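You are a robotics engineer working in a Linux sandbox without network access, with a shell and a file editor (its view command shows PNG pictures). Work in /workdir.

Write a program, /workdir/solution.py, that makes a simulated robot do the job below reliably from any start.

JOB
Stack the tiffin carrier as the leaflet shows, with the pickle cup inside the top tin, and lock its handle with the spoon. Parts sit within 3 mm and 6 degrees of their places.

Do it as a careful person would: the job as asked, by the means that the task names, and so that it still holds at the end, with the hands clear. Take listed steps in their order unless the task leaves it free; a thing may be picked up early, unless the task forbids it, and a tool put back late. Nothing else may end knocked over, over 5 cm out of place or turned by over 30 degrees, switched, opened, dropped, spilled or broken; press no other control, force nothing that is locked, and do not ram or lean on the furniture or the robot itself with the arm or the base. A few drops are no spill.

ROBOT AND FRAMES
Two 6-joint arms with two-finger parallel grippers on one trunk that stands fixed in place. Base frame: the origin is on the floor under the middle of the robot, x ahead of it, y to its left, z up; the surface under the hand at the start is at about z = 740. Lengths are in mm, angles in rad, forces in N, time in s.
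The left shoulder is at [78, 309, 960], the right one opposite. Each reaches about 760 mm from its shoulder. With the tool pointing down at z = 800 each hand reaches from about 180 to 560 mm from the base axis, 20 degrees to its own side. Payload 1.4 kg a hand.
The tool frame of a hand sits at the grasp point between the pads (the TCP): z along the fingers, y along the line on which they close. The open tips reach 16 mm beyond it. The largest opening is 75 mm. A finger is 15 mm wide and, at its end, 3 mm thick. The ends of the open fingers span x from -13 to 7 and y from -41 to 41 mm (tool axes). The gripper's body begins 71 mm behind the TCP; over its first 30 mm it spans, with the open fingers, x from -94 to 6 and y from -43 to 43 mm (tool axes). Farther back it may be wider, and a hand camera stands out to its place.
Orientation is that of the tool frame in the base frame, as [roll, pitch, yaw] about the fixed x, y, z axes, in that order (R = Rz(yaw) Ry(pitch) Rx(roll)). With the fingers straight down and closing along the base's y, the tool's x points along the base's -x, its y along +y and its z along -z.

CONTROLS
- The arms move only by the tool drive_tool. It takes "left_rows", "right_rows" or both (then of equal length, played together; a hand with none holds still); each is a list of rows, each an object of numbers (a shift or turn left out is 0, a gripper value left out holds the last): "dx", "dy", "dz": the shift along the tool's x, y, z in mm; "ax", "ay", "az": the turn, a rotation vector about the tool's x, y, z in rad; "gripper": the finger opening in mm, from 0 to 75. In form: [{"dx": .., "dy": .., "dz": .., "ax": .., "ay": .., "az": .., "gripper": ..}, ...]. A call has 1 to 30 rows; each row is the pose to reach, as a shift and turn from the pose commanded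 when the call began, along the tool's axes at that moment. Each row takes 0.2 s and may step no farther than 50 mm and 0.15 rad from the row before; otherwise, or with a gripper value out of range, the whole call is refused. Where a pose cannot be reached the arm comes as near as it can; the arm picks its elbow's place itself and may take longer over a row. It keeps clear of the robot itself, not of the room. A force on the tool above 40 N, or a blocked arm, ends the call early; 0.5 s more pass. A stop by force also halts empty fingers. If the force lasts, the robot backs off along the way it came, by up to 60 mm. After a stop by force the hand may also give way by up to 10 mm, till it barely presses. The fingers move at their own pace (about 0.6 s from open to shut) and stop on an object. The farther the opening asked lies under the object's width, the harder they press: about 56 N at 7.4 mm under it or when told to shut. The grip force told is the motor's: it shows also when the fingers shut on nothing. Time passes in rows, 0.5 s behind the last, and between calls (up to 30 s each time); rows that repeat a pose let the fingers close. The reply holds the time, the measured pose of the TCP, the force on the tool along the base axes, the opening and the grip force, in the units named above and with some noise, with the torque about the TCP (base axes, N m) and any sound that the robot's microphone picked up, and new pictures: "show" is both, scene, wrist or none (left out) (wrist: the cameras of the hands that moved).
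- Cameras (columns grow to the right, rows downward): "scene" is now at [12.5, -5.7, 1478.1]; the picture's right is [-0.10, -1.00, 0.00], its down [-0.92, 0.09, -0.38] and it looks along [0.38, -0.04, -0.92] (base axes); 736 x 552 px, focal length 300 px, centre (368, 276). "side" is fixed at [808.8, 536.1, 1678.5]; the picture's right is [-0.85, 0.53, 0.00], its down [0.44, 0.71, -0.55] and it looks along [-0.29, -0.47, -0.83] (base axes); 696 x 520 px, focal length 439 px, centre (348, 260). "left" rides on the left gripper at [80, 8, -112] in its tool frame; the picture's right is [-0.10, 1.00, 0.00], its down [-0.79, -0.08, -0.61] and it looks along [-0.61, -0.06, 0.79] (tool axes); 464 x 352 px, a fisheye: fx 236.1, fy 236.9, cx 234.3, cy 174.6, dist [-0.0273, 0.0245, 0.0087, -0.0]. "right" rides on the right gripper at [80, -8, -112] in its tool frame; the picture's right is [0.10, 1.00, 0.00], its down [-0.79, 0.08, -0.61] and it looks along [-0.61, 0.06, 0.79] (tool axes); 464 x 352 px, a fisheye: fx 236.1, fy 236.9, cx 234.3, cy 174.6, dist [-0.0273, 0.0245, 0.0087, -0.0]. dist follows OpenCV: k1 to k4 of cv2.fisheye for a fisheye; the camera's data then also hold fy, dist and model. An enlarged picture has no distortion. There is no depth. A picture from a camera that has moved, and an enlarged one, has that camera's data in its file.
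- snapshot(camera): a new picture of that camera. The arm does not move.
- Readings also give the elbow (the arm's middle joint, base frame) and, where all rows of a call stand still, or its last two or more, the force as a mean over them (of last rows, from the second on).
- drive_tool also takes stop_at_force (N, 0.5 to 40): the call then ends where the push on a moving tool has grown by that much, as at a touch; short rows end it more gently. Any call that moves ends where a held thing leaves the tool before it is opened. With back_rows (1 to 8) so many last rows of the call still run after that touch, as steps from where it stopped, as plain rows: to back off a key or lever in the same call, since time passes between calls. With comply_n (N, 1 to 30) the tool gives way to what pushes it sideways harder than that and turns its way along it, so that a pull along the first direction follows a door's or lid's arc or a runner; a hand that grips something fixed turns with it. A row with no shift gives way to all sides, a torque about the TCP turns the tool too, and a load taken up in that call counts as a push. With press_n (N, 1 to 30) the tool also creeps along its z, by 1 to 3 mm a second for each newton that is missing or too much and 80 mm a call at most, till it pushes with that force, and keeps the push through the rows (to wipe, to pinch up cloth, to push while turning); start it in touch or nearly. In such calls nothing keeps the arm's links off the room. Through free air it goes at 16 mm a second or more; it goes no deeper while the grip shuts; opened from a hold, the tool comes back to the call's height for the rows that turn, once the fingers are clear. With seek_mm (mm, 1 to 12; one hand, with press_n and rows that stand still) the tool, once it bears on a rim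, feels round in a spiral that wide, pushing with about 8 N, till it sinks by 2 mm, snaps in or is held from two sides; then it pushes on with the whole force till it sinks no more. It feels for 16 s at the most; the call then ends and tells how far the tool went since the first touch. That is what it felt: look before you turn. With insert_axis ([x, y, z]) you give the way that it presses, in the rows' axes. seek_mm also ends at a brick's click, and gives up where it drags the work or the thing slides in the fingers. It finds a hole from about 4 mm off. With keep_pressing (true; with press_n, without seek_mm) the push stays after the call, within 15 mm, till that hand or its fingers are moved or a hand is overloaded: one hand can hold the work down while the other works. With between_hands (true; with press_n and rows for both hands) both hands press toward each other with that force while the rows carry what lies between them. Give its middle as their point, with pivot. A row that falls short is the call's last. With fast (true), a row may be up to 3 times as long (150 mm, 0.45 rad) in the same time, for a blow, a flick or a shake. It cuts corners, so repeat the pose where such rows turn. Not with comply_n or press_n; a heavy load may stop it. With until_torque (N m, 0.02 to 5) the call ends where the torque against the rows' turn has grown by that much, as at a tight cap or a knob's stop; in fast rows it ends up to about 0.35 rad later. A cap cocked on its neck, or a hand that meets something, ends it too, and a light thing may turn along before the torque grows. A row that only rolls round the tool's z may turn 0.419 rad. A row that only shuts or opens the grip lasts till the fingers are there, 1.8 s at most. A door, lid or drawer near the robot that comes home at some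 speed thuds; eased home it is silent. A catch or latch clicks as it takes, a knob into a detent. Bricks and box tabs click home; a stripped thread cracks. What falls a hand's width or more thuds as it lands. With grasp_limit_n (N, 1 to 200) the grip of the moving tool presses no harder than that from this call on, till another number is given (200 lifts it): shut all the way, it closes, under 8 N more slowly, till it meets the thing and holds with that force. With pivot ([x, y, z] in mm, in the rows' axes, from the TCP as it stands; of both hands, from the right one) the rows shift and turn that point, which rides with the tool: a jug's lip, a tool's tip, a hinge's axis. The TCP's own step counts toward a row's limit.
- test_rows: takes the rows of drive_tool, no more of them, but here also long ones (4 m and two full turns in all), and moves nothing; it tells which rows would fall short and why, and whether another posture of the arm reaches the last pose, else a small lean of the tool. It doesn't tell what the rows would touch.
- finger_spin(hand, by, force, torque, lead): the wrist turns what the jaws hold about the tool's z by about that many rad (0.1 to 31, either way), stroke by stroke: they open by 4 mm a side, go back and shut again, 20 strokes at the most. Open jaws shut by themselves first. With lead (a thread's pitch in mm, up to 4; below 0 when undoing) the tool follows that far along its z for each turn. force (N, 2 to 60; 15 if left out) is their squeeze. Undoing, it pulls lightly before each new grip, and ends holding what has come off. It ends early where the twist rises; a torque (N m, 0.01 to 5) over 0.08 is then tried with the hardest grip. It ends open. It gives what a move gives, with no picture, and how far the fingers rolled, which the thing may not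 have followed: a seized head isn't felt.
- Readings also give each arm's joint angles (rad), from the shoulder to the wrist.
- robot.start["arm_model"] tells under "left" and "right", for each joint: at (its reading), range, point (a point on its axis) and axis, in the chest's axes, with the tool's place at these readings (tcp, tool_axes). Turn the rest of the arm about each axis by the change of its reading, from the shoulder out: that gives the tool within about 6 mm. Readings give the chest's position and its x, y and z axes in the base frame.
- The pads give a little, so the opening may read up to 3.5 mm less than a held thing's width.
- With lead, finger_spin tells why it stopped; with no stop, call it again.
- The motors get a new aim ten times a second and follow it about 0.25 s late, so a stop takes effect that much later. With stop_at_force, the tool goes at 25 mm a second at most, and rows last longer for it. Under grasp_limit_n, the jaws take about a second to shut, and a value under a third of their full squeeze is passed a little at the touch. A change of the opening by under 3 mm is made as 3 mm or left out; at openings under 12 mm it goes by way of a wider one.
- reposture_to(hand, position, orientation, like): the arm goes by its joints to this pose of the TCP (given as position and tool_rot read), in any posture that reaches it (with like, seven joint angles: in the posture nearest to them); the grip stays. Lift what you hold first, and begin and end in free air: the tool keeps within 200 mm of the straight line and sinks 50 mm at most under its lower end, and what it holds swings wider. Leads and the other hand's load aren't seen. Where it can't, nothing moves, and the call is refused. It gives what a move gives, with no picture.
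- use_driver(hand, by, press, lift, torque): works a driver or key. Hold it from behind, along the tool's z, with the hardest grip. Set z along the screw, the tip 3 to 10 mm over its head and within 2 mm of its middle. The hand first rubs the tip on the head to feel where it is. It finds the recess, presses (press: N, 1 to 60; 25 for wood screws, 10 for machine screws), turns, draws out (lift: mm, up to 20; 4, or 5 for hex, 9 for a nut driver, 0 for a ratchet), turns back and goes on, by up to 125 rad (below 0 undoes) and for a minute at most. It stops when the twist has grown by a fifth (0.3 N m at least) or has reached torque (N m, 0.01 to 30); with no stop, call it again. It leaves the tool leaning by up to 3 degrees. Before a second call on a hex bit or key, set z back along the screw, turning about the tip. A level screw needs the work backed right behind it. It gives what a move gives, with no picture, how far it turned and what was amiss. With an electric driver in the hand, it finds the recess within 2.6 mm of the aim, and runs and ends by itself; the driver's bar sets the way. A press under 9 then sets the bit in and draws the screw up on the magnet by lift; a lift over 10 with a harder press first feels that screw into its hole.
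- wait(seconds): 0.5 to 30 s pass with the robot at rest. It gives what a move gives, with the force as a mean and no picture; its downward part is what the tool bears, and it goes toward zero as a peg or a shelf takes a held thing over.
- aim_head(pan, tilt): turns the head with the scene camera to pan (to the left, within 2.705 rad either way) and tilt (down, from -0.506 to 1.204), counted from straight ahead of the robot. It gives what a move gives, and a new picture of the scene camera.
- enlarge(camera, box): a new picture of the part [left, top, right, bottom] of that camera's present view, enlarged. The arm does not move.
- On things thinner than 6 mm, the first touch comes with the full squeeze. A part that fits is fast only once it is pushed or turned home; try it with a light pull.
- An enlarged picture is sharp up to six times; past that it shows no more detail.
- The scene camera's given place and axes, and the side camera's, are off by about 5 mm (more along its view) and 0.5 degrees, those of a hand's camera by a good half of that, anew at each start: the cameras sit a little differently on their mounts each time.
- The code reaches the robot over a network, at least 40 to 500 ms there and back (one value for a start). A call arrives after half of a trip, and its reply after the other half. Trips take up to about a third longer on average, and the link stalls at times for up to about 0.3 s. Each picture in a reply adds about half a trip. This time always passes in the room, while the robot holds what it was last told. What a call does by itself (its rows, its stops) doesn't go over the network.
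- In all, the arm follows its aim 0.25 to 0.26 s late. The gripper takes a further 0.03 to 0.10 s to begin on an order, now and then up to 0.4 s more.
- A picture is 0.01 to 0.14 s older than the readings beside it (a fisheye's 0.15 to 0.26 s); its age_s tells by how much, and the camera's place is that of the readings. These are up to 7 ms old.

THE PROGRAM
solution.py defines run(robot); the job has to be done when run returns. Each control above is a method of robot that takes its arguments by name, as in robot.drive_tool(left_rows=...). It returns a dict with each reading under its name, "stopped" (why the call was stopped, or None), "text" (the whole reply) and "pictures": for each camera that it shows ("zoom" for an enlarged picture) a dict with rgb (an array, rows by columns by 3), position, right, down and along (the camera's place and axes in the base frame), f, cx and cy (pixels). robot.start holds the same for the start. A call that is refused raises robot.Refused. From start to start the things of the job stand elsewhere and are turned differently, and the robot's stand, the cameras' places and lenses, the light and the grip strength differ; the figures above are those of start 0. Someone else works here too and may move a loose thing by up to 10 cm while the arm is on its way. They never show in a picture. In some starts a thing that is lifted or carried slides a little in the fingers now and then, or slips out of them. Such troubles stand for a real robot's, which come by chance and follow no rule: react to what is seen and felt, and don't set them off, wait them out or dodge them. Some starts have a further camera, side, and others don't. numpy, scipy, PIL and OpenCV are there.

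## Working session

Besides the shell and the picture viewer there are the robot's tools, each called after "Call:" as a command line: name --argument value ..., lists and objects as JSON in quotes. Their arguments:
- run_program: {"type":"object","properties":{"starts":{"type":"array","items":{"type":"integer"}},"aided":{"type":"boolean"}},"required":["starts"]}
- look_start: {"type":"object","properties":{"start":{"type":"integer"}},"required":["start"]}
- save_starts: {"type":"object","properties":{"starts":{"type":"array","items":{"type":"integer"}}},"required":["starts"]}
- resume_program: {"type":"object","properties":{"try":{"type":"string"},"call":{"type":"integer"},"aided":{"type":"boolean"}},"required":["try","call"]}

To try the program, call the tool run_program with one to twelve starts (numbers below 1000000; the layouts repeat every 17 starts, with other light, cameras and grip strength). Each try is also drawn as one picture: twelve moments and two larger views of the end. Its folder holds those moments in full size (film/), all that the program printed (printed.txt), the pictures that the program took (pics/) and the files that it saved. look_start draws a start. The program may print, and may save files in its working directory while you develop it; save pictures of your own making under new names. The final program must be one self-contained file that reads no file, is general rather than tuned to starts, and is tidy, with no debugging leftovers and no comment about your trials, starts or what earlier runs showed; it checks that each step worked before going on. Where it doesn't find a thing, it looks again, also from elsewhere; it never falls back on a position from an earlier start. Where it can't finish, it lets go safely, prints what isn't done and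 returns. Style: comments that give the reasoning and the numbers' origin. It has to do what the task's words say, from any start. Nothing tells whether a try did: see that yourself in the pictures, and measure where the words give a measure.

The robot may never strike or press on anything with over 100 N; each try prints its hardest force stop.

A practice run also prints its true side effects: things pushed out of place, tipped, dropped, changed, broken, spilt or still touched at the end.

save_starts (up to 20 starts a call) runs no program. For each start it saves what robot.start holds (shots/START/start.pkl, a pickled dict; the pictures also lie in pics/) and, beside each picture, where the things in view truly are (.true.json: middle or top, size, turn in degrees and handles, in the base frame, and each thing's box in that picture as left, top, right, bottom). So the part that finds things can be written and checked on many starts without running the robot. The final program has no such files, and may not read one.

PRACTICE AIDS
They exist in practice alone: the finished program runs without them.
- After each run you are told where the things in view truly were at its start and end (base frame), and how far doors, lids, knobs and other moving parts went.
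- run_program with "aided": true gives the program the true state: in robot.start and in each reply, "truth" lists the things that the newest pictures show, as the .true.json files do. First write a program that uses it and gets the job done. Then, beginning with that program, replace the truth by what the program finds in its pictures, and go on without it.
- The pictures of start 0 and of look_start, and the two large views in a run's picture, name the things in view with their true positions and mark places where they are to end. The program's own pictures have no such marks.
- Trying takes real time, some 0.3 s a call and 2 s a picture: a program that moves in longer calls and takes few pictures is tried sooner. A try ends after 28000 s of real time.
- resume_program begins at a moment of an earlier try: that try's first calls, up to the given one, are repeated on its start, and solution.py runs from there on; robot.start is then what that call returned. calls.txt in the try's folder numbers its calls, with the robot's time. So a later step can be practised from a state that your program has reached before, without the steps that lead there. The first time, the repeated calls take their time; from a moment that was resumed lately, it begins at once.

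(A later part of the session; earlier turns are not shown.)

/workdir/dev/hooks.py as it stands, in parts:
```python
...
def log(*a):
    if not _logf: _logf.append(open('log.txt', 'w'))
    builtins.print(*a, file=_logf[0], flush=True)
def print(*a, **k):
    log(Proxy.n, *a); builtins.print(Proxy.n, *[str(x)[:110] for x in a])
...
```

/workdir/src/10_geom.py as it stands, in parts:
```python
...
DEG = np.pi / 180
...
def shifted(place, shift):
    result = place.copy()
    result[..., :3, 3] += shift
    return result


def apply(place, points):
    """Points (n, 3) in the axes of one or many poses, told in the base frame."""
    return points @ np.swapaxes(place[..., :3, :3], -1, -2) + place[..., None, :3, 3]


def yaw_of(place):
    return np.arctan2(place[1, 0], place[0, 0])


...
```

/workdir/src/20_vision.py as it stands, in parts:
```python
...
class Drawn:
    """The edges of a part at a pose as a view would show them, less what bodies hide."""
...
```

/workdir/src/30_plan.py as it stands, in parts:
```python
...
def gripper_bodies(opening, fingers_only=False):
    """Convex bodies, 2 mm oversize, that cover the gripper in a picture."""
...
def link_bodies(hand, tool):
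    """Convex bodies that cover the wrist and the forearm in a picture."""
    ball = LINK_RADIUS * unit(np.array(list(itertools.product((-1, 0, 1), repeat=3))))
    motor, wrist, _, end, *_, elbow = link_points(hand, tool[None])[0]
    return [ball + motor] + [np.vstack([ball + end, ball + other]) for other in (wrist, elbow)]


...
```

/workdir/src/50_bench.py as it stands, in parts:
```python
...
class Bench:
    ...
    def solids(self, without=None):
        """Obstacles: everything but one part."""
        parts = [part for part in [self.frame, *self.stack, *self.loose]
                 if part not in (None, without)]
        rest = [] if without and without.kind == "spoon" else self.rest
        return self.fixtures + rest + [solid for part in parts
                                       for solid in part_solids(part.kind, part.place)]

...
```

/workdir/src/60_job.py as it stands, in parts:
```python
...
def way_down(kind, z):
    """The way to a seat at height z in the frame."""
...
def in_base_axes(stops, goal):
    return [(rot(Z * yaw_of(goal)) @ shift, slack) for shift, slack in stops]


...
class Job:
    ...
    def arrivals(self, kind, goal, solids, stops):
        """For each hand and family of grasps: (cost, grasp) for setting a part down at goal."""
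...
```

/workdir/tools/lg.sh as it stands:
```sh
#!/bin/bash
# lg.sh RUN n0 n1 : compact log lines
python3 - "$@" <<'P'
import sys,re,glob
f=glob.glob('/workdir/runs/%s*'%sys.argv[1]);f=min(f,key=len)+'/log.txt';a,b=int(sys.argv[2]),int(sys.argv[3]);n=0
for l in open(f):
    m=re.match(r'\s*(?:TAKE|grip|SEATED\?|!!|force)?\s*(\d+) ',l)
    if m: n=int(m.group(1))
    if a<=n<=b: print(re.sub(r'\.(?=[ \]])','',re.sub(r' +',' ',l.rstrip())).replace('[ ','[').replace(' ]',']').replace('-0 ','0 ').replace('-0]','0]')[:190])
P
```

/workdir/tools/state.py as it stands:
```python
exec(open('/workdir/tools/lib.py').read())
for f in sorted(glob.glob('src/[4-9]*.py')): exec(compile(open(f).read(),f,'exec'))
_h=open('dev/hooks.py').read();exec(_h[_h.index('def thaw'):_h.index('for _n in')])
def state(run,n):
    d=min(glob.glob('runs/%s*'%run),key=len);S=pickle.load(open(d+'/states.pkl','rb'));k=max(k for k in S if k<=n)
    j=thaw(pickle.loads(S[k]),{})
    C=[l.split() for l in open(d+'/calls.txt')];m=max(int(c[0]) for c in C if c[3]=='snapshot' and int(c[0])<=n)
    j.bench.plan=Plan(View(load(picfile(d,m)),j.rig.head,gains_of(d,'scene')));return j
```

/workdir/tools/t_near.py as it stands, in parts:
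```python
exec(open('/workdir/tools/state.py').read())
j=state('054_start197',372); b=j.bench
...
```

```bash
cd /workdir; cp -r src bak/src_run055; for s in 205 204; do n=$(grep -o "SEATED? [0-9]* 5" runs/055_start$s/log.txt | tail -1 | awk '{print $2}'); tools/lg.sh 055_start$s $((n-9)) $((n+42)) | grep -v "in hand\|sight_part lid\|sight_load\|examine spoon" | cut -c1-120; echo; done; grep -h "SEATED? [0-9]* 5" runs/055_start214/log.txt; tools/lg.sh 055_start214 72 82
```

```text
 319 sight_part tin 0.76/0.55 [381 -3.2 837] t0.2 y-88 d[-1.1 -1.2 -0.6] r[0.2 0.1 -0.2] F[-3 4 0]
 grip 320 58 -> 57.9 shift [4 16.7 -5.9] skew [3 2.7 3.5] sag [0.9 1.2 -1.1 2 0.4 2.8] F [1.6 0 0.8]
 324 examine frame 0.84/0.62 [381.2 -2 739.8] t0.1 y-88 d[0 0 0] r[0 0 0] F[1 0 0]
 325 examine cup in tin 0.99/0.99 [381.2 -1.7 842] t0.9 y-88 d[-0.5 0.2 -0.4] r[0.1 0.8 0] F[1 0 0]
SEATED? 325 5 cup [-0.5 0.2 -0.4] [0.1 0.8 0]
 -> True
TAKE 326 t=655 lid right [560.6 -385.9 740] -> [382.1 -1.9 867.9] lean 30 cost 3.4 None
 grip 327 36 -> 36.4 shift [0 0 0] skew [0 0 0] sag [0 -3 -2.6 -5.2 2.6 -0.7] F [0.1 0.3 -0.4]
 grip 347 0 -> 18.4 shift [-2.8 3.2 1.2] skew [-1.5 -0.5 0] sag [-0.6 -1.2 -2.4 -0.2 4.5 4] F [2 -0.8 -0.3]
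 352 watch lid 0.98/0.51 [444 1.5 911.3] t2.0 y62 d[2.1 3.2 -0.9] r[-1.7 -1.6 0] F[5 3 0]
 352 watch frame 0.82/0.60 [381.1 -2 739.8] t0.1 y-88 d[0 0 0] r[0 0 0] F[5 3 0]
 355 watch lid 0.95/0.48 [406.3 -1.2 891.1] t0.3 y62 d[-0.6 0.7 0.2] r[0 -0.3 0] F[0 1 0]
 355 watch frame 0.86/0.63 [381.2 -2 739.8] t0.1 y-88 d[0.1 0 0] r[0 0 0] F[0 1 0]
 358 watch lid 0.98/0.48 [380.8 -1.7 890.3] t0.4 y62 d[-0.4 0.3 0.1] r[0.2 0.1 0] F[2 2 0]
 358 watch frame 0.82/0.60 [381.2 -2 739.8] t0.1 y-88 d[0 -0.1 0] r[0 0 0] F[2 2 0]
 362 watch lid 0.94/0.46 [382 -2.5 891.1] t0.2 y62 d[0 0.4 0.4] r[0 0 0] F[0 2 0]
 362 watch frame 0.86/0.62 [381.1 -2 739.8] t0.1 y-88 d[0 0 0] r[0 0 0] F[0 2 0]
 364 watch lid in tin 0.79/0.46 [380.9 -2.9 883.5] t1.4 y62 d[-0.2 -0.7 1.1] r[0 1.5 0] F[1 0 2]
 364 watch frame 0.82/0.57 [381.1 -2 739.8] t0.1 y-88 d[0 0 0] r[0 0 0] F[1 0 2]
 force 366 [-2.6 -1.8 18.5] [375.8, -12.8, 887.8]
 force 367 [0.1 -1 22.1] [372.6, -14.7, 879.9]

 405 sight_part tin 0.87/0.66 [423 1.5 837.8] t0.2 y-90 d[0 0.8 0] r[0.1 0.1 0] F[1 0 0]
 407 sight_part tin 0.88/0.66 [423 0.8 837.4] t0.0 y-90 d[0 0.1 -0.3] r[0 0 0.1] F[1 -1 -1]
 grip 408 58 -> 57.9 shift [1.2 3.4 -2.4] skew [1.7 1.2 0.6] sag [2.2 -0.4 -4.8 -1.8 -0.2 -0.1] F [-0.8 0.5 0.5]
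 412 examine frame 0.87/0.64 [422 0.6 739.9] t0.2 y-89 d[0 0 0] r[0 0 0] F[2 2 1]
 413 examine cup in tin 0.95/0.95 [421.7 1.7 842.2] t0.9 y-89 d[-0.9 1.1 -0.2] r[0.2 0.7 0] F[2 2 1]
SEATED? 413 5 cup [-0.9 1.1 -0.2] [0.2 0.7 0]
 -> True
TAKE 414 t=793 lid right [517.4 -526.7 739.9] -> [423.1 0.7 868] lean 30 cost 3.5 None
 grip 415 36 -> 35.7 shift [0 0 0] skew [0 0 0] sag [-0.1 -4 0.6 -4.7 2.8 -0.8] F [0.1 0 -0.5]
 grip 425 0 -> 18.3 shift [-4.3 2.7 -8.9] skew [0.6 3.2 0] sag [-1.2 -1.9 -2 -0.7 1.2 1.9] F [0.7 0 -0.5]
 430 watch lid 1.00/0.58 [488.2 -12.6 903.4] t3.8 y81 d[4.7 -14.5 -7.4] r[-2.7 1.2 0] F[4 3 1]
 430 watch frame 0.86/0.63 [421.9 0.6 739.9] t0.2 y-89 d[0 0 0] r[0 0 0.1] F[4 3 1]
 434 watch lid 0.99/0.52 [448.6 2.6 891.4] t0.5 y81 d[-0.6 1.5 -0.7] r[-0.3 -0.2 0] F[4 3 0]
 434 watch frame 0.85/0.62 [422 0.6 739.9] t0.2 y-89 d[0 0 0] r[0 0 0] F[4 3 0]
 436 watch lid 0.89/0.47 [423 -1 891.8] t0.7 y81 d[0.7 -1.6 0.9] r[0.2 0.3 0] F[2 2 0]
 436 watch frame 0.86/0.61 [422 0.6 739.9] t0.2 y-89 d[0 0 0] r[0 0 0] F[2 2 0]
 438 watch lid 0.95/0.50 [422.6 1.1 891.2] t0.0 y81 d[-0.2 0.6 0] r[-0.1 -0.2 0] F[1 0 0]
 438 watch frame 0.86/0.63 [422 0.6 739.9] t0.2 y-89 d[0 0 0] r[0 0 0] F[1 0 0]
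 440 watch lid in tin 0.79/0.49 [422.5 0.6 883.2] t0.3 y81 d[-0.3 0.8 0.1] r[-0.2 -0.2 0] F[0 0 2]
 440 watch frame 0.83/0.55 [422 0.7 739.9] t0.2 y-89 d[0 0.1 0] r[0 0 -0.1] F[0 0 2]
 force 442 [-0.9 1 15.2] [411.2, 5.4, 892.1]
 force 443 [-0.1 1.1 23.5] [408.4, 3.8, 883.8]
 force 444 [-0.1 -0.6 26.1] [407.4, 4.1, 882.7]
 grip 447 36 -> 36.3 shift [4.6 -11.9 -6.9] skew [-3.2 0.9 0] sag [-1.7 -7 -0.4 -2.6 1.9 2.4] F [0.7 -0.2 1.2]
 451 examine frame 0.80/0.58 [421.9 0.5 740] t0.2 y-89 d[-0.1 -0.1 0] r[0 0 0] F[0 -2 1]
 452 examine lid in tin 0.98/0.98 [422.5 -0.5 869.3] t0.4 y-89 d[-0.5 -1.2 1.2] r[0.1 -0.5 0] F[0 -2 1]
SEATED? 452 6 lid [-0.5 -1.2 1.2] [0.1 -0.5 0]
 -> True
TAKE 453 t=866 handle left [342 320 740] -> [422.4 0.5 888.1] lean 30 cost 6.5 along
 grip 454 75 -> 74.7 shift [0 0 0] skew [0 0 0] sag [1.1 -0.2 -2.4 -0.9 -0.1 0] F [1 1.7 0.5]

SEATED? 387 5 cup [-0.7  1.7 -0.4] [0.2 0.7 0. ]
SEATED? 432 5 cup [-5.4  0.7 -0.3] [0.2 0.5 0. ]
SEATED? 457 5 cup [ 2.5 -0.3 -0.3] [0.2 0.7 0. ]
SEATED? 503 5 cup [-0.3 -1.4 -0.4] [0.2 0.8 0. ]
 73 sight_load frame 0.36/0.32 [368.4 15 745.8] t3.3 y-105 d[2.6 7.8 -33.5] r[1.7 -2.2 -13.4] F[-3 1 -3]
 in hand off [0.9 0.4 0] [0.1 -0.1 -0.1]
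 74 watch frame base 0.72/0.53 [355.3 18.3 773.8] t4.7 y-91 d[-10.5 11.1 -5.6] r[2.1 2.2 0] F[-3 1 -3]
 force 78 [-2.4 2.1 12.1] [368.6, 53.0, 924.7]
 79 watch frame base 0.15/0.13 [373.9 5.4 766.7] t2.6 y-91 d[2.4 2.6 -1.2] r[2.5 0.6 0] F[-2 2 12]
 80 sight_load frame 0.41/0.37 [358.1 9.6 739.6] t4.4 y-91 d[-13.4 6.8 -28.2] r[1.2 5.2 0.8] F[-2 2 12]
 in hand off [0.9 0.4 0] [0.1 -0.1 -0.1]
 81 watch frame base 0.14/0.12 [373.8 5.3 767] t1.9 y-91 d[2.3 2.4 -0.8] r[1.8 0.5 0] F[-2 2 12]
81 Trying again: the frame isn't seen in the hand
```

Call:
run_program --starts '[209,210,211,212,215,216,217,218,219,220,221,222]'

```text
start 209: the program ran to its end; ended at 1294 s after 661 calls; force stops 0; side effects: none; picture: runs/056_start209/film.png
truly, at the start (base frame, mm): tiffin frame middle [522.0, 108.0, 829.0], turned -101.0 degrees; tiffin tin middle [587.0, 333.0, 764.0], turned 153.0 degrees; tin lid middle [420.0, 285.0, 750.0], turned -90.0 degrees; tiffin tin middle [684.0, -93.0, 764.0], turned 90.0 degrees; tin lid middle [485.0, -57.0, 750.0], turned -151.0 degrees; tiffin tin middle [566.0, 505.0, 764.0], turned -86.0 degrees; tin lid middle [401.0, -255.0, 750.0], turned 44.0 degrees; pickle cup middle [317.0, 375.0, 752.0], turned 167.0 degrees; carrying handle middle [392.0, 121.0, 763.0], turned 81.0 degrees; locking spoon middle [292.0, 59.0, 761.0], turned -93.0 degrees; spoon rest middle [293.0, 64.0, 752.0], turned -93.0 degrees
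truly, at the end (base frame, mm): tiffin frame middle [405.0, -4.0, 829.0], turned -91.0 degrees; tiffin tin middle [405.0, -6.0, 815.0], turned 89.0 degrees; tin lid middle [405.0, -6.0, 879.0], turned -83.0 degrees; tiffin tin middle [405.0, -6.0, 862.0], turned 88.0 degrees; tin lid middle [406.0, -5.0, 832.0], turned 169.0 degrees; tiffin tin middle [406.0, -4.0, 769.0], turned 89.0 degrees; tin lid middle [406.0, -4.0, 785.0], turned -26.0 degrees; pickle cup middle [406.0, -4.0, 854.0], turned 8.0 degrees; carrying handle middle [405.0, -3.0, 912.0], turned -91.0 degrees; locking spoon middle [403.0, -24.0, 896.0], turned -91.0 degrees
lid@24 han@56 fra@83 tin@120 ok lid@164 ok tin@204 ok lid@247 ok tin@289 tin@325 ok cup@367 ok lid@398 ok han@434 han@461 ok spo@506 spo@571 spo@630 cpu 115

start 210: the program ran to its end; ended at 1612 s after 896 calls; force stops 0; side effects: none; picture: runs/056_start210/film.png
truly, at the start (base frame, mm): tiffin frame middle [423.0, -32.0, 829.0], turned 78.0 degrees; tiffin tin middle [474.0, 192.0, 764.0], turned -100.0 degrees; tin lid middle [333.0, 181.0, 750.0], turned -94.0 degrees; tiffin tin middle [544.0, -266.0, 764.0], turned 83.0 degrees; tin lid middle [401.0, -226.0, 750.0], turned -80.0 degrees; tiffin tin middle [432.0, 379.0, 764.0], turned -48.0 degrees; tin lid middle [348.0, -405.0, 750.0], turned -61.0 degrees; pickle cup middle [570.0, -124.0, 752.0], turned 121.0 degrees; carrying handle middle [295.0, -47.0, 763.0], turned -98.0 degrees; locking spoon middle [196.0, 1.0, 761.0], turned -105.0 degrees; spoon rest middle [198.0, 6.0, 752.0], turned -105.0 degrees
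truly, at the end (base frame, mm): tiffin frame middle [347.0, 95.0, 829.0], turned 107.0 degrees; tiffin tin middle [348.0, 95.0, 815.0], turned -73.0 degrees; tin lid middle [348.0, 97.0, 878.0], turned -87.0 degrees; tiffin tin middle [348.0, 96.0, 862.0], turned 107.0 degrees; tin lid middle [348.0, 96.0, 785.0], turned -132.0 degrees; tiffin tin middle [348.0, 96.0, 769.0], turned -73.0 degrees; tin lid middle [348.0, 95.0, 832.0], turned 66.0 degrees; pickle cup middle [348.0, 95.0, 854.0], turned 148.0 degrees; carrying handle middle [347.0, 96.0, 911.0], turned -73.0 degrees; locking spoon middle [352.0, 77.0, 896.0], turned -74.0 degrees
222 Trying again: the lid isn't seen in the hand
377 Trying again: the lid isn't seen in the hand
419 Trying again: the lid isn't seen in the hand
462 Trying again: the lid isn't seen in the hand
han@51 lid@82 fra@117 tin@152 ok lid@202 lid@243 ok tin@283 tin@312 ok lid@355 lid@396 lid@440 lid@481 ok tin@524 ok cup@573 ok lid@615 ok han@656 ok spo@711 spo@794 spo@871 cpu 175

start 211: the program ran to its end; ended at 1185 s after 561 calls; force stops 0; side effects: none; picture: runs/056_start211/film.png
truly, at the start (base frame, mm): tiffin frame middle [567.0, 101.0, 829.0], turned -84.0 degrees; tiffin tin middle [529.0, 279.0, 764.0], turned -52.0 degrees; tin lid middle [334.0, 223.0, 750.0], turned -98.0 degrees; tiffin tin middle [556.0, -68.0, 764.0], turned 23.0 degrees; tin lid middle [313.0, -231.0, 750.0], turned -114.0 degrees; tiffin tin middle [514.0, 496.0, 764.0], turned 77.0 degrees; tin lid middle [554.0, -297.0, 750.0], turned 24.0 degrees; pickle cup middle [311.0, 400.0, 752.0], turned 30.0 degrees; carrying handle middle [413.0, 97.0, 763.0], turned -178.0 degrees; locking spoon middle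 [293.0, 0.0, 761.0], turned -80.0 degrees; spoon rest middle [293.0, 5.0, 752.0], turned -80.0 degrees
truly, at the end (base frame, mm): tiffin frame middle [407.0, 1.0, 829.0], turned -93.0 degrees; tiffin tin middle [408.0, 0.0, 862.0], turned -93.0 degrees; tin lid middle [409.0, 0.0, 878.0], turned 151.0 degrees; tiffin tin middle [408.0, 1.0, 769.0], turned 87.0 degrees; tin lid middle [409.0, 1.0, 785.0], turned -56.0 degrees; tiffin tin middle [408.0, 1.0, 815.0], turned -93.0 degrees; tin lid middle [409.0, 1.0, 832.0], turned 22.0 degrees; pickle cup middle [408.0, 1.0, 854.0], turned 9.0 degrees; carrying handle middle [407.0, 1.0, 911.0], turned 87.0 degrees; locking spoon middle [405.0, -19.0, 896.0], turned -93.0 degrees
133 Trying again: the lid isn't where it was
han@24 fra@53 tin@88 ok lid@130 lid@140 ok tin@177 ok lid@209 ok tin@250 ok cup@289 ok lid@335 ok han@371 ok spo@414 spo@474 spo@533 cpu 99

start 212: the program ran to its end; ended at 1299 s after 675 calls; force stops 0; side effects: none; picture: runs/056_start212/film.png
truly, at the start (base frame, mm): tiffin frame middle [434.0, 162.0, 829.0], turned 177.0 degrees; tiffin tin middle [532.0, 370.0, 764.0], turned -74.0 degrees; tin lid middle [354.0, 348.0, 750.0], turned 49.0 degrees; tiffin tin middle [540.0, -25.0, 764.0], turned 90.0 degrees; tin lid middle [305.0, 3.0, 750.0], turned -83.0 degrees; tiffin tin middle [513.0, 593.0, 764.0], turned 115.0 degrees; tin lid middle [466.0, -208.0, 750.0], turned 125.0 degrees; pickle cup middle [342.0, 533.0, 752.0], turned -148.0 degrees; carrying handle middle [285.0, 165.0, 763.0], turned -116.0 degrees; locking spoon middle [181.0, 210.0, 761.0], turned -90.0 degrees; spoon rest middle [181.0, 215.0, 752.0], turned -90.0 degrees
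truly, at the end (base frame, mm): tiffin frame middle [352.0, 3.0, 829.0], turned -93.0 degrees; tiffin tin middle [353.0, 2.0, 769.0], turned 87.0 degrees; tin lid middle [353.0, 1.0, 878.0], turned 45.0 degrees; tiffin tin middle [353.0, 2.0, 862.0], turned 87.0 degrees; tin lid middle [353.0, 2.0, 832.0], turned 34.0 degrees; tiffin tin middle [353.0, 2.0, 815.0], turned -93.0 degrees; tin lid middle [353.0, 2.0, 785.0], turned 118.0 degrees; pickle cup middle [353.0, 2.0, 854.0], turned 54.0 degrees; carrying handle middle [353.0, 4.0, 911.0], turned -93.0 degrees; locking spoon middle [351.0, -17.0, 896.0], turned -94.0 degrees; spoon rest middle [181.0, 215.0, 752.0], turned -90.0 degrees
164 Trying again: the lid isn't where it was
lid@52 fra@80 tin@112 ok lid@162 lid@175 ok tin@221 ok lid@271 ok tin@314 ok cup@355 NO cup@389 ok lid@424 ok han@464 ok spo@523 spo@604 spo@650 cpu 173

start 215: the program ran to its end; ended at 1048 s after 578 calls; force stops 0; side effects: none; picture: runs/056_start215/film.png
truly, at the start (base frame, mm): tiffin frame middle [523.0, 144.0, 829.0], turned -121.0 degrees; tiffin tin middle [447.0, 353.0, 764.0], turned -94.0 degrees; tin lid middle [301.0, 364.0, 750.0], turned -106.0 degrees; tiffin tin middle [549.0, -73.0, 764.0], turned 84.0 degrees; tin lid middle [377.0, -53.0, 750.0], turned -103.0 degrees; tiffin tin middle [535.0, 531.0, 764.0], turned 146.0 degrees; tin lid middle [395.0, -218.0, 750.0], turned 8.0 degrees; pickle cup middle [344.0, 506.0, 752.0], turned -25.0 degrees; carrying handle middle [353.0, 175.0, 763.0], turned -80.0 degrees; locking spoon middle [257.0, 147.0, 761.0], turned -96.0 degrees; spoon rest middle [258.0, 153.0, 752.0], turned -96.0 degrees
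truly, at the end (base frame, mm): tiffin frame middle [353.0, -3.0, 829.0], turned -92.0 degrees; tiffin tin middle [354.0, -3.0, 769.0], turned 88.0 degrees; tin lid middle [355.0, -3.0, 878.0], turned -108.0 degrees; tiffin tin middle [354.0, -4.0, 815.0], turned 88.0 degrees; tin lid middle [355.0, -3.0, 832.0], turned -84.0 degrees; tiffin tin middle [354.0, -3.0, 862.0], turned 88.0 degrees; tin lid middle [354.0, -3.0, 785.0], turned -64.0 degrees; pickle cup middle [354.0, -3.0, 854.0], turned 172.0 degrees; carrying handle middle [354.0, -2.0, 911.0], turned -92.0 degrees; locking spoon middle [352.0, -22.0, 896.0], turned -92.0 degrees; spoon rest middle [258.0, 153.0, 752.0], turned -96.0 degrees
lid@27 fra@58 tin@96 ok lid@142 ok tin@178 tin@204 ok lid@241 ok tin@279 ok cup@316 NO cup@364 ok lid@396 ok han@437 ok spo@479 spo@533 cpu 99

start 216: the program ran to its end; ended at 1017 s after 584 calls; force stops 0; side effects: none; picture: runs/056_start216/film.png
truly, at the start (base frame, mm): tiffin frame middle [429.0, 139.0, 829.0], turned -138.0 degrees; tiffin tin middle [440.0, 395.0, 764.0], turned -100.0 degrees; tin lid middle [276.0, 513.0, 750.0], turned -131.0 degrees; tiffin tin middle [621.0, 35.0, 764.0], turned -163.0 degrees; tin lid middle [283.0, -151.0, 750.0], turned -150.0 degrees; tiffin tin middle [457.0, 602.0, 764.0], turned -140.0 degrees; tin lid middle [529.0, -197.0, 750.0], turned -171.0 degrees; pickle cup middle [263.0, 370.0, 752.0], turned -13.0 degrees; carrying handle middle [281.0, 167.0, 763.0], turned -87.0 degrees; locking spoon middle [202.0, 190.0, 761.0], turned -98.0 degrees; spoon rest middle [203.0, 195.0, 752.0], turned -98.0 degrees; leaflet middle [706.0, 419.0, 873.0], turned -81.0 degrees
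truly, at the end (base frame, mm): tiffin frame middle [364.0, 3.0, 829.0], turned -96.0 degrees; tiffin tin middle [365.0, 2.0, 815.0], turned 84.0 degrees; tin lid middle [364.0, 1.0, 878.0], turned 63.0 degrees; tiffin tin middle [365.0, 2.0, 862.0], turned 84.0 degrees; tin lid middle [365.0, 2.0, 832.0], turned -178.0 degrees; tiffin tin middle [365.0, 2.0, 769.0], turned 84.0 degrees; tin lid middle [365.0, 2.0, 785.0], turned 173.0 degrees; pickle cup middle [364.0, 2.0, 854.0], turned 174.0 degrees; carrying handle middle [364.0, 4.0, 911.0], turned -97.0 degrees; locking spoon middle [361.0, -17.0, 896.0], turned -97.0 degrees; spoon rest middle [203.0, 195.0, 752.0], turned -98.0 degrees
508 Trying again: the spoon doesn't line up with its place
fra@28 tin@56 ok lid@99 ok tin@140 ok lid@175 ok tin@208 ok cup@249 ok lid@284 ok han@323 ok spo@370 spo@458 spo@514 spo@558 cpu 91

start 217: the program ran to its end; ended at 907 s after 508 calls; force stops 0; side effects: none; picture: runs/056_start217/film.png
truly, at the start (base frame, mm): tiffin frame middle [461.0, 11.0, 829.0], turned -72.0 degrees; tiffin tin middle [453.0, 188.0, 764.0], turned -91.0 degrees; tin lid middle [261.0, 190.0, 750.0], turned -110.0 degrees; tiffin tin middle [451.0, -160.0, 764.0], turned -169.0 degrees; tin lid middle [271.0, -287.0, 750.0], turned -78.0 degrees; tiffin tin middle [281.0, 419.0, 764.0], turned -106.0 degrees; tin lid middle [514.0, -344.0, 750.0], turned -65.0 degrees; pickle cup middle [411.0, 324.0, 752.0], turned -102.0 degrees; carrying handle middle [312.0, -90.0, 763.0], turned 107.0 degrees; locking spoon middle [188.0, 3.0, 761.0], turned -93.0 degrees; spoon rest middle [189.0, 8.0, 752.0], turned -93.0 degrees; leaflet middle [674.0, 296.0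, 873.0], turned -97.0 degrees
truly, at the end (base frame, mm): tiffin frame middle [360.0, -26.0, 829.0], turned -96.0 degrees; tiffin tin middle [361.0, -26.0, 862.0], turned -96.0 degrees; tin lid middle [361.0, -27.0, 878.0], turned -126.0 degrees; tiffin tin middle [361.0, -25.0, 769.0], turned -96.0 degrees; tin lid middle [361.0, -25.0, 832.0], turned 86.0 degrees; tiffin tin middle [361.0, -26.0, 815.0], turned 84.0 degrees; tin lid middle [362.0, -25.0, 785.0], turned -51.0 degrees; pickle cup middle [361.0, -26.0, 854.0], turned 121.0 degrees; carrying handle middle [361.0, -26.0, 911.0], turned -96.0 degrees; locking spoon middle [357.0, -45.0, 896.0], turned -96.0 degrees
han@24 fra@52 tin@87 ok lid@128 ok tin@165 ok lid@207 ok tin@243 ok cup@279 ok lid@308 ok han@347 ok spo@393 spo@466 cpu 100

start 218: the program ran to its end; ended at 1056 s after 604 calls; force stops 0; side effects: none; picture: runs/056_start218/film.png
truly, at the start (base frame, mm): tiffin frame middle [543.0, 94.0, 829.0], turned -9.0 degrees; tiffin tin middle [579.0, 292.0, 764.0], turned -77.0 degrees; tin lid middle [420.0, 235.0, 750.0], turned -90.0 degrees; tiffin tin middle [572.0, -114.0, 764.0], turned 43.0 degrees; tin lid middle [405.0, -119.0, 750.0], turned -78.0 degrees; tiffin tin middle [378.0, 464.0, 764.0], turned 109.0 degrees; tin lid middle [546.0, -310.0, 750.0], turned 137.0 degrees; pickle cup middle [400.0, 339.0, 752.0], turned 129.0 degrees; carrying handle middle [407.0, 64.0, 763.0], turned -95.0 degrees; locking spoon middle [294.0, 103.0, 761.0], turned -90.0 degrees; spoon rest middle [294.0, 109.0, 752.0], turned -90.0 degrees
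truly, at the end (base frame, mm): tiffin frame middle [407.0, -6.0, 829.0], turned -92.0 degrees; tiffin tin middle [408.0, -6.0, 862.0], turned -91.0 degrees; tin lid middle [409.0, -6.0, 785.0], turned -32.0 degrees; tiffin tin middle [408.0, -5.0, 815.0], turned 89.0 degrees; tin lid middle [409.0, -6.0, 878.0], turned 10.0 degrees; tiffin tin middle [408.0, -6.0, 769.0], turned -91.0 degrees; tin lid middle [409.0, -5.0, 832.0], turned 136.0 degrees; pickle cup middle [408.0, -6.0, 854.0], turned 106.0 degrees; carrying handle middle [408.0, -5.0, 911.0], turned 89.0 degrees; locking spoon middle [406.0, -26.0, 896.0], turned -92.0 degrees
lid@27 han@55 fra@85 tin@117 ok lid@160 ok tin@199 ok lid@237 ok tin@275 ok cup@328 ok lid@359 ok han@395 ok spo@441 spo@510 spo@580 cpu 97

start 219: the program ran to its end; ended at 1363 s after 720 calls; force stops 0; side effects: none; picture: runs/056_start219/film.png
truly, at the start (base frame, mm): tiffin frame middle [504.0, 44.0, 829.0], turned 86.0 degrees; tiffin tin middle [472.0, 220.0, 764.0], turned 95.0 degrees; tin lid middle [227.0, 248.0, 750.0], turned -89.0 degrees; tiffin tin middle [561.0, -105.0, 764.0], turned 2.0 degrees; tin lid middle [313.0, -162.0, 750.0], turned 0.0 degrees; tiffin tin middle [420.0, 388.0, 764.0], turned -32.0 degrees; tin lid middle [542.0, -285.0, 750.0], turned 19.0 degrees; pickle cup middle [292.0, 356.0, 752.0], turned -19.0 degrees; carrying handle middle [349.0, 114.0, 763.0], turned -94.0 degrees; locking spoon middle [203.0, 42.0, 761.0], turned -113.0 degrees; spoon rest middle [205.0, 47.0, 752.0], turned -113.0 degrees
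truly, at the end (base frame, mm): tiffin frame middle [398.0, -26.0, 829.0], turned 84.0 degrees; tiffin tin middle [399.0, -27.0, 815.0], turned 84.0 degrees; tin lid middle [399.0, -27.0, 878.0], turned -134.0 degrees; tiffin tin middle [399.0, -26.0, 769.0], turned 85.0 degrees; tin lid middle [399.0, -26.0, 785.0], turned -106.0 degrees; tiffin tin middle [399.0, -26.0, 862.0], turned -95.0 degrees; tin lid middle [399.0, -27.0, 832.0], turned 24.0 degrees; pickle cup middle [398.0, -25.0, 854.0], turned 177.0 degrees; carrying handle middle [398.0, -26.0, 911.0], turned -96.0 degrees; locking spoon middle [395.0, -44.0, 896.0], turned -96.0 degrees
86 Trying again: the tin isn't where it was
han@24 fra@50 tin@83 tin@93 tin@126 ok lid@175 ok tin@215 tin@247 ok lid@292 ok tin@334 ok cup@376 ok lid@419 ok han@498 ok spo@537 spo@606 spo@682 cpu 151

start 220: the program ran to its end; ended at 1094 s after 625 calls; force stops 0; side effects: none; picture: runs/056_start220/film.png
truly, at the start (base frame, mm): tiffin frame middle [489.0, -29.0, 829.0], turned 58.0 degrees; tiffin tin middle [486.0, 189.0, 764.0], turned -116.0 degrees; tin lid middle [316.0, 144.0, 750.0], turned -75.0 degrees; tiffin tin middle [618.0, -203.0, 764.0], turned 162.0 degrees; tin lid middle [309.0, -177.0, 750.0], turned -88.0 degrees; tiffin tin middle [496.0, 388.0, 764.0], turned 99.0 degrees; tin lid middle [432.0, -349.0, 750.0], turned -159.0 degrees; pickle cup middle [333.0, 308.0, 752.0], turned 14.0 degrees; carrying handle middle [314.0, -22.0, 763.0], turned -104.0 degrees; locking spoon middle [215.0, -43.0, 761.0], turned -92.0 degrees; spoon rest middle [215.0, -38.0, 752.0], turned -92.0 degrees
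truly, at the end (base frame, mm): tiffin frame middle [355.0, 3.0, 829.0], turned 87.0 degrees; tiffin tin middle [355.0, 4.0, 862.0], turned 87.0 degrees; tin lid middle [355.0, 5.0, 878.0], turned -68.0 degrees; tiffin tin middle [356.0, 3.0, 769.0], turned -93.0 degrees; tin lid middle [356.0, 3.0, 832.0], turned -90.0 degrees; tiffin tin middle [356.0, 2.0, 815.0], turned -93.0 degrees; tin lid middle [356.0, 3.0, 785.0], turned 169.0 degrees; pickle cup middle [356.0, 4.0, 854.0], turned 12.0 degrees; carrying handle middle [355.0, 4.0, 911.0], turned 87.0 degrees; locking spoon middle [354.0, -16.0, 896.0], turned -94.0 degrees
han@24 fra@51 tin@83 ok lid@139 ok tin@179 ok lid@224 ok tin@262 ok cup@299 NO cup@349 ok lid@382 ok han@420 ok spo@467 spo@522 spo@567 spo@596 cpu 90

start 221: the program ran to its end; ended at 1036 s after 580 calls; force stops 0; side effects: none; picture: runs/056_start221/film.png
truly, at the start (base frame, mm): tiffin frame middle [605.0, 5.0, 829.0], turned -32.0 degrees; tiffin tin middle [590.0, 187.0, 764.0], turned -99.0 degrees; tin lid middle [439.0, 205.0, 750.0], turned -80.0 degrees; tiffin tin middle [725.0, -180.0, 764.0], turned -38.0 degrees; tin lid middle [436.0, -238.0, 750.0], turned -95.0 degrees; tiffin tin middle [599.0, 427.0, 764.0], turned 172.0 degrees; tin lid middle [520.0, -423.0, 750.0], turned 80.0 degrees; pickle cup middle [429.0, 440.0, 752.0], turned -163.0 degrees; carrying handle middle [434.0, -26.0, 763.0], turned -111.0 degrees; locking spoon middle [313.0, 73.0, 761.0], turned -101.0 degrees; spoon rest middle [315.0, 78.0, 752.0], turned -101.0 degrees
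truly, at the end (base frame, mm): tiffin frame middle [421.0, -1.0, 829.0], turned -89.0 degrees; tiffin tin middle [422.0, -2.0, 815.0], turned 91.0 degrees; tin lid middle [421.0, -1.0, 785.0], turned -109.0 degrees; tiffin tin middle [421.0, -1.0, 862.0], turned 90.0 degrees; tin lid middle [420.0, -1.0, 878.0], turned -104.0 degrees; tiffin tin middle [422.0, -2.0, 769.0], turned 91.0 degrees; tin lid middle [421.0, -2.0, 832.0], turned 91.0 degrees; pickle cup middle [420.0, 0.0, 854.0], turned 127.0 degrees; carrying handle middle [421.0, 0.0, 911.0], turned 91.0 degrees; locking spoon middle [420.0, -21.0, 896.0], turned -89.0 degrees
han@27 fra@53 tin@85 ok lid@125 ok tin@163 tin@193 ok lid@229 ok tin@269 tin@297 ok cup@338 ok lid@378 ok han@416 ok spo@470 spo@530 cpu 130

start 222: the program ran to its end; ended at 1091 s after 599 calls; force stops 0; side effects: none; picture: runs/056_start222/film.png
truly, at the start (base frame, mm): tiffin frame middle [471.0, 62.0, 829.0], turned 19.0 degrees; tiffin tin middle [494.0, 285.0, 764.0], turned -44.0 degrees; tin lid middle [318.0, 217.0, 750.0], turned -90.0 degrees; tiffin tin middle [563.0, -114.0, 764.0], turned -89.0 degrees; tin lid middle [279.0, -187.0, 750.0], turned -120.0 degrees; tiffin tin middle [476.0, 460.0, 764.0], turned -176.0 degrees; tin lid middle [561.0, -388.0, 750.0], turned -158.0 degrees; pickle cup middle [251.0, 406.0, 752.0], turned 146.0 degrees; carrying handle middle [336.0, 70.0, 763.0], turned -99.0 degrees; locking spoon middle [207.0, 123.0, 761.0], turned -98.0 degrees; spoon rest middle [208.0, 129.0, 752.0], turned -98.0 degrees
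truly, at the end (base frame, mm): tiffin frame middle [376.0, 1.0, 829.0], turned 92.0 degrees; tiffin tin middle [377.0, 1.0, 815.0], turned -89.0 degrees; tin lid middle [377.0, 1.0, 785.0], turned 1.0 degrees; tiffin tin middle [377.0, 2.0, 862.0], turned -89.0 degrees; tin lid middle [377.0, 3.0, 878.0], turned -169.0 degrees; tiffin tin middle [377.0, 0.0, 769.0], turned 92.0 degrees; tin lid middle [378.0, 1.0, 832.0], turned -137.0 degrees; pickle cup middle [377.0, 3.0, 854.0], turned 125.0 degrees; carrying handle middle [376.0, 3.0, 911.0], turned -88.0 degrees; locking spoon middle [376.0, -18.0, 896.0], turned -89.0 degrees; spoon rest middle [208.0, 129.0, 752.0], turned -98.0 degrees
han@28 fra@56 tin@89 ok lid@131 ok tin@168 ok lid@214 ok tin@249 ok cup@291 ok lid@327 ok han@361 ok spo@418 spo@501 spo@569 cpu 102
```

```bash
cd /workdir; grep "TAKE.*lid" runs/056_start210/log.txt | cut -c1-120; grep " watch *lid" runs/056_start210/log.txt | cut -c1-130 | head -50; tools/lg.sh 056_start219 419 498 | grep -v "in hand\|examine spoon" | cut -c1-110 | head -40
```

```text
TAKE 82 t=133 lid right [326.4 176.5 740. ] -> [ 270. -274.  740.] lean 30 cost 1.5 None
TAKE 202 t=346 lid right [ 395.5 -231.5  740. ] -> [340.   90.1 775.3] lean 30 cost 4.1 None
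TAKE 243 t=422 lid right [ 395.2 -231.2  740. ] -> [340.   90.1 775.3] lean 20 cost 5.3 None
TAKE 355 t=624 lid right [ 343.9 -410.6  740. ] -> [341.2  90.2 821.8] lean 30 cost 4.4 None
TAKE 396 t=694 lid right [ 344.1 -412.2  740. ] -> [341.2  90.  821.8] lean 30 cost 5.9 None
TAKE 440 t=770 lid right [ 344.9 -411.7  740. ] -> [341.1  90.  821.9] lean 30 cost 7.4 None
TAKE 481 t=840 lid right [ 344.4 -412.3  740. ] -> [341.2  90.1 821.9] lean 20 cost 8.2 None
TAKE 615 t=1091 lid right [ 270. -274.  740.] -> [340.6  90.4 868.4] lean 30 cost 4.1 None
 102 watch      lid    1.00/0.50 [ 265.  -281.3  791.6] t3.1 y20 d[-6.3 -6.6  2.7] r[ 0.3 -2.9  0. ] F[1 1 0] 
 104 watch      lid    1.00/0.49 [ 272.1 -274.1  754.4] t0.2 y20 d[ 0.4 -0.9  0.1] r[ 0.   0.1 -0. ] F[-1  0  2] 
 217 watch      lid    0.92/0.28 [385.1 111.4 825.1] t1.8 y-52 d[-12.1   2.2   1.7] r[ 1.9 -0.5 -0. ] F[ 0 -1  1] 
 220 watch      lid    0.66/0.19 [362.9  96.4 799.1] t0.1 y-53 d[-0.3 -1.1 -0.4] r[ 0.4 -0.3 -0. ] F[ 4  6 -1] 
 222 watch      lid    0.82/0.15 [363.1  96.4 799.4] t3.6 y-53 d[-0.  -1.1 -0.1] r[ 2.1 -3.3  0. ] F[ 4  6 -1] 
 256 watch      lid    1.00/0.34 [389.9 109.6 825.2] t2.1 y-52 d[-10.    1.7   0.5] r[ 1.8 -0.9 -0. ] F[-2 -4  0] 
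 261 watch      lid    0.96/0.31 [364.4  98.6 800.4] t0.2 y-53 d[-0.6  0.3 -0.4] r[0.1 0.1 0. ] F[-2 -5 -1] 
 264 watch      lid    0.95/0.33 [339.  90. 797.] t0.5 y-53 d[-0.6 -0.3 -0.6] r[-0.2  0.   0. ] F[ 0  0 -1] 
 266 watch      lid in tin 0.98/0.40 [339.2  90.4 790.8] t0.0 y-53 d[-1.1  0.4  0.8] r[-0.1  0.1  0. ] F[1 0 1] 
 368 watch      lid    1.00/0.30 [385.9 108.2 862.3] t0.9 y-22 d[-11.6   2.    1.5] r[ 1.9 -0.7 -0. ] F[ 2  4 -1] 
 372 watch      lid    0.86/0.24 [363.3  98.4 848.4] t0.4 y-22 d[-1.4  0.5  0.5] r[ 0.3 -0.  -0. ] F[2 3 0] 
 375 watch      lid    0.59/0.15 [339.9  89.1 843.6] t0.5 y-23 d[-0.8 -0.5  0.2] r[ 0.7 -0.3  0. ] F[-2 -2 -1] 
 377 watch      lid    0.77/0.16 [334.1  87.7 840.9] t3.3 y-23 d[-6.5 -1.8 -2.6] r[ 0.7 -3.4  0. ] F[-2 -2 -1] 
 411 watch      lid    1.00/0.30 [388.4 110.3 873. ] t2.3 y-22 d[-10.8   2.2   1.2] r[ 2.1 -0.9 -0. ] F[-4 -4 -1] 
 415 watch      lid    0.87/0.26 [363.   96.9 845.7] t0.7 y-23 d[-2.   0.1 -0.1] r[ 0.2  0.4 -0. ] F[ 2  1 -1] 
 417 watch      lid    0.63/0.17 [364.9  98.3 849.7] t1.2 y-23 d[-0.6  0.1  0.3] r[ 0.9 -0.5 -0. ] F[ 0 -1 -1] 
 419 watch      lid    0.79/0.15 [365.   98.2 848.9] t3.3 y-23 d[-0.6  0.1 -0.4] r[ 1.6 -2.9 -0. ] F[ 0 -1 -1] 
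 456 watch      lid    0.93/0.29 [389.4 111.3 872.1] t2.1 y-22 d[-11.2   2.1   1.7] r[ 2.  -0.8 -0. ] F[-2 -4 -1] 
 460 watch      lid    0.68/0.18 [363.1  96.8 845.3] t0.2 y-23 d[-1.6 -0.2  0. ] r[ 0.1 -0.2 -0. ] F[2 4 0] 
 462 watch      lid    0.86/0.16 [363.1  97.1 845.1] t3.7 y-23 d[-1.5  0.2 -0.2] r[ 1.9 -3.7 -0. ] F[2 4 0] 
 496 watch      lid    0.97/0.41 [388.8 111.7 871.2] t2.5 y127 d[-9.8  2.6  1.1] r[ 2.  -1.5 -0. ] F[-4 -6 -2] 
 500 watch      lid    0.96/0.43 [366.   97.5 849.1] t0.1 y127 d[-0.9  0.2 -0.6] r[-0.1 -0.   0. ] F[ 0  1 -1] 
 505 watch      lid    0.92/0.40 [340.6  89.2 843.5] t0.1 y127 d[-0.4 -0.4 -0.1] r[ 0.   0.1 -0. ] F[ 0  0 -1] 
 508 watch      lid in tin 0.91/0.44 [341.1  90.  834.5] t0.2 y127 d[-0.2 -0.1  0.1] r[-0.1 -0.3 -0. ] F[ 1  1 -1] 
 628 watch      lid    0.99/0.50 [388.2 107.3 918.9] t1.6 y7 d[-10.2   0.9   3.2] r[ 1.6 -1.4 -0. ] F[-3 -4 -1] 
 632 watch      lid    0.97/0.49 [363.3  98.  892.3] t0.3 y7 d[-1.5  0.6 -0.2] r[ 0.2  0.  -0. ] F[2 2 1] 
 637 watch      lid    0.88/0.43 [341.   89.6 891.5] t0.4 y7 d[ 0.4 -0.8  0.3] r[ 0.2  0.3 -0. ] F[ 0 -1 -1] 
 639 watch      lid in tin 0.90/0.51 [341.   89.3 883.1] t0.6 y7 d[ 0.6 -0.8  0.5] r[-0.4 -0.5 -0. ] F[1 2 0] 
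TAKE 419 t=839 lid right [229.3 252.4 740] -> [402.9 -21.8 868.2] lean 30 cost 4.0 None
 422 sight_part lid 0.97/0.82 [220.1 269.8 757] t4.0 y0 d[-9.2 17.4 17] r[3.4 -2.1 0] F[-2 -6 0]
 test 423 every row is in reach
 test 425 every row is in reach
 427 sight_part lid 0.97/0.82 [230.4 252.6 742.1] t0.2 y0 d[1 0.2 2.1] r[0.2 0.1 0] F[0 -1 0]
 429 sight_part lid 0.97/0.82 [230.9 252.2 740.4] t0.1 y0 d[1.5 -0.2 0.4] r[0 0 0] F[-1 -2 0]
 test 431 every row is in reach
 433 sight_part lid 0.97/0.83 [228.1 252.4 739.7] t0.2 y0 d[-1.2 0 -0.3] r[0 -0.2 0] F[0 -2 0]
 test 434 every row is in reach
 test 436 every row is in reach
 test 438 every row is in reach
 test 440 every row is in reach
 442 sight_part lid 0.94/0.71 [228.5 253.4 740.2] t0.1 y0 d[-0.9 1 0.2] r[0.1 0.1 0] F[2 4 0]
 test 443 every row is in reach
 test 445 every row is in reach
 test 447 every row is in reach
 449 sight_part lid 0.95/0.70 [228.9 252.3 739.7] t0.1 y0 d[-0.5 -0.1 -0.3] r[-0.1 0 0] F[-2 -4 1]
 test 450 every row is in reach
 test 452 every row is in reach
 test 454 every row is in reach
 456 sight_part lid 0.96/0.71 [229.6 252.1 740.1] t0.0 y0 d[0.3 -0.3 0.1] r[0 0 0] F[-2 -4 0]
 test 457 every row is in reach
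 grip 458 0 -> 18.9 shift [11.3 -14.1 -17.1] skew [-3.5 2.1 0] sag [-1.3 -1.3 -3.1 -1 0.6 2.6] F [0.4 -1.3 0.6
 test 459 every row is in reach
 462 sight_load lid 0.94/0.70 [242.2 250.1 766] t0.7 y0 d[0.1 0.1 0.1] r[0.1 -0.1 0] F[-1 0 -2]
 464 sight_load lid 0.96/0.72 [463.7 -27.8 912.5] t0.7 y-45 d[-0.1 0 0] r[0 0.1 0] F[0 1 1]
 465 watch lid 1.00/0.59 [464.9 -30.7 904.7] t4.2 y-45 d[1.3 -2.8 -7.9] r[-0.6 3.4 0] F[0 1 1]
 465 watch frame 0.84/0.57 [401.8 -21.6 740.1] t0.1 y-95 d[0 0 0] r[0 0 0] F[0 1 1]
 469 watch lid 0.99/0.52 [428.6 -26.5 891.8] t0.3 y-45 d[0.9 -2.3 -1.1] r[-0.3 0 0] F[0 0 0]
 469 watch frame 0.86/0.59 [401.8 -21.6 740.1] t0.1 y-95 d[0 0 0] r[0 0 0] F[0 0 0]
 471 watch lid 0.98/0.51 [427.5 -25.3 893] t0.4 y-45 d[0.7 -0.6 -0.3] r[0.1 -0.1 0] F[-2 -2 -1]
 471 watch frame 0.87/0.59 [401.8 -21.6 740.1] t0.1 y-95 d[0 0 0] r[0 0 0] F[-2 -2 -1]
 476 watch lid 0.99/0.48 [401 -21.5 890.3] t0.5 y-45 d[-0.8 0.3 0.1] r[-0.1 0.2 0] F[-3 -3 -3]
 476 watch frame 0.81/0.51 [401.8 -21.6 740.1] t0.1 y-95 d[0 0 0] r[0 0 0] F[-3 -3 -3]
 480 watch lid 0.98/0.48 [401.9 -20.4 891.7] t0.2 y-45 d[-0.3 0.4 0.3] r[0 0 0] F[-2 -2 -2]
 480 watch frame 0.82/0.50 [401.8 -21.6 740.1] t0.1 y-95 d[0 0 0] r[0 0 0] F[-2 -2 -2]
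 482 watch lid 0.95/0.49 [403.5 -22.3 891.6] t0.1 y-45 d[0.2 -0.2 -0.3] r[-0.1 0 0] F[0 0 0]
 482 watch frame 0.83/0.57 [401.8 -21.6 740.1] t0.1 y-95 d[0 0 0] r[0 0 0] F[0 0 0]
 484 watch lid in tin 0.77/0.46 [403.2 -22.5 882] t0.3 y-45 d[0.3 -0.1 0.2] r[-0.1 -0.4 0] F[0 1 2]
 484 watch frame 0.78/0.46 [401.8 -21.6 740.1] t0.1 y-95 d[0 0 0] r[0 0 0] F[0 1 2]
```

```bash
cd /workdir; grep -n "def good" -A4 src/20_vision.py; grep -n "def gripper_bodies" -A22 src/*.py | cut -d- -f3-; cat > tools/t_hid.py <<'E'
exec(open('/workdir/tools/state.py').read())
import re
rows=[]
for d in sorted(glob.glob('runs/05[2-9]_*')):
    t=open(d+'/log.txt').read()
    for blk in t.split('TAKE ')[1:]:
        h=blk.split('\n')[0]
        if ' lid ' not in h: continue
        s=[float(x) for x in re.findall(r'watch +lid.*? \d\.\d\d/(\d\.\d\d)',blk)]
        if s: rows.append((min(s),d[5:],re.sub(' +',' ',h)[:100]))
rows.sort(); print(len(rows),np.percentile([r[0] for r in rows],[1,5,10,25,50])*100)
for r in rows[:10]: print(*r)
j=state('056_start210',356); b=j.bench
for yaw_y in (0,):
    seat=b.seat(); solids=b.solids(); stops=in_base_axes(way_down('lid',81.7),seat)
    arr=j.arrivals('lid',seat,solids,stops)
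    for (hand,f),(c,g) in sorted(arr.items(),key=lambda kv:kv[1][0]):
        o=[]
        for sh,_ in stops:
            w=shifted(seat,sh); tool=w@g.tool
            dr=Drawn('lid',w,b.plan.view,[apply(tool,x) for x in gripper_bodies(g.width)]+link_bodies(hand,tool)); o.append(len(dr.pixels)/dr.total)
        print(hand,round(f[1]/DEG),'%.1f'%c,np.round(o,2).tolist(),'x axis yaw %.0f'%(yaw_of(tool)/DEG))
E
python3 tools/t_hid.py
```

```text
331:    def good(self):
332-        return self.share > 0.5 and self.seen > 0.22
333-
334-
335-def spreads(sideways, height, tilt, turn, roll=None):
src/30_plan.py:36:def gripper_bodies(opening, fingers_only=False):
    """Convex bodies, 2 mm oversize, that cover the gripper in a picture."""
    bodies = []
    for s, levels in itertools.product((-1, 1), ((18, -12), (-12, -31), (-31, -50, -66))):
        bodies.append(np.array([(x, s * (opening / 2 + y), z) for z in levels
                                for x in (finger_section(z)[0] - 2, 7)
                                for y in (-1, finger_section(z)[1] + 2)]))
    bodies.append(corners((-44, 0, -79), (52, 46, 15)))
    if not fingers_only:
        bodies += [drum(33, -200, -90, (-44, 0, 0)), corners((30, 0, -124), (50, 13, 8)),
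                   corners((89, 0, -124), (20, 24, 20))]
    return bodies


def link_bodies(hand, tool):
    """Convex bodies that cover the wrist and the forearm in a picture."""
    ball = LINK_RADIUS * unit(np.array(list(itertools.product((-1, 0, 1), repeat=3))))
    motor, wrist, _, end, *_, elbow = link_points(hand, tool[None])[0]
    return [ball + motor] + [np.vstack([ball + end, ball + other]) for other in (wrist, elbow)]


def part_body(kind):
    """Points whose hull holds the part."""
207 [15.1 29.  30.  32.  37. ]
0.15 056_start210 202 t=346 lid right [ 395.5 -231.5 740. ] -> [340. 90.1 775.3] lean 30 cost 4.1 None
0.15 056_start210 355 t=624 lid right [ 343.9 -410.6 740. ] -> [341.2 90.2 821.8] lean 30 cost 4.4 None
0.15 056_start210 396 t=694 lid right [ 344.1 -412.2 740. ] -> [341.2 90. 821.8] lean 30 cost 5.9 None
0.16 056_start210 440 t=770 lid right [ 344.9 -411.7 740. ] -> [341.1 90. 821.9] lean 30 cost 7.4 None
0.24 052_start166 187 t=374 lid right [ 510.1 -345.7 740. ] -> [351.3 70.6 821.7] lean 30 cost 4.0 None
0.27 055_start201 226 t=413 lid left [427.4 240.5 740. ] -> [411.9 0.1 821.5] lean 30 cost 3.9 None
0.28 052_start162 129 t=232 lid right [ 396. -238. 740.] -> [350.9 -23.3 775.3] lean 20 cost 3.4 None
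0.28 055_start200 232 t=380 lid right [ 510.8 -346.9 740. ] -> [352.5 70.1 821.5] lean 30 cost 4.3 None
0.28 056_start215 142 t=244 lid right [ 401. -215.1 740. ] -> [359.7 0.4 775.2] lean 20 cost 3.4 None
0.29 053_start181 142 t=235 lid right [ 391.9 -218.8 740. ] -> [362.7 -0.5 775.2] lean 20 cost 3.5 None
left 20 2.8 [0.44, 0.41, 0.4, 0.39] x axis yaw 107
left 10 3.1 [0.36, 0.38, 0.4, 0.4] x axis yaw -153
left 30 4.1 [0.32, 0.31, 0.31, 0.29] x axis yaw -163
right 30 4.4 [0.32, 0.31, 0.3, 0.28] x axis yaw -163
right 20 8.3 [0.43, 0.44, 0.44, 0.41] x axis yaw -143
```

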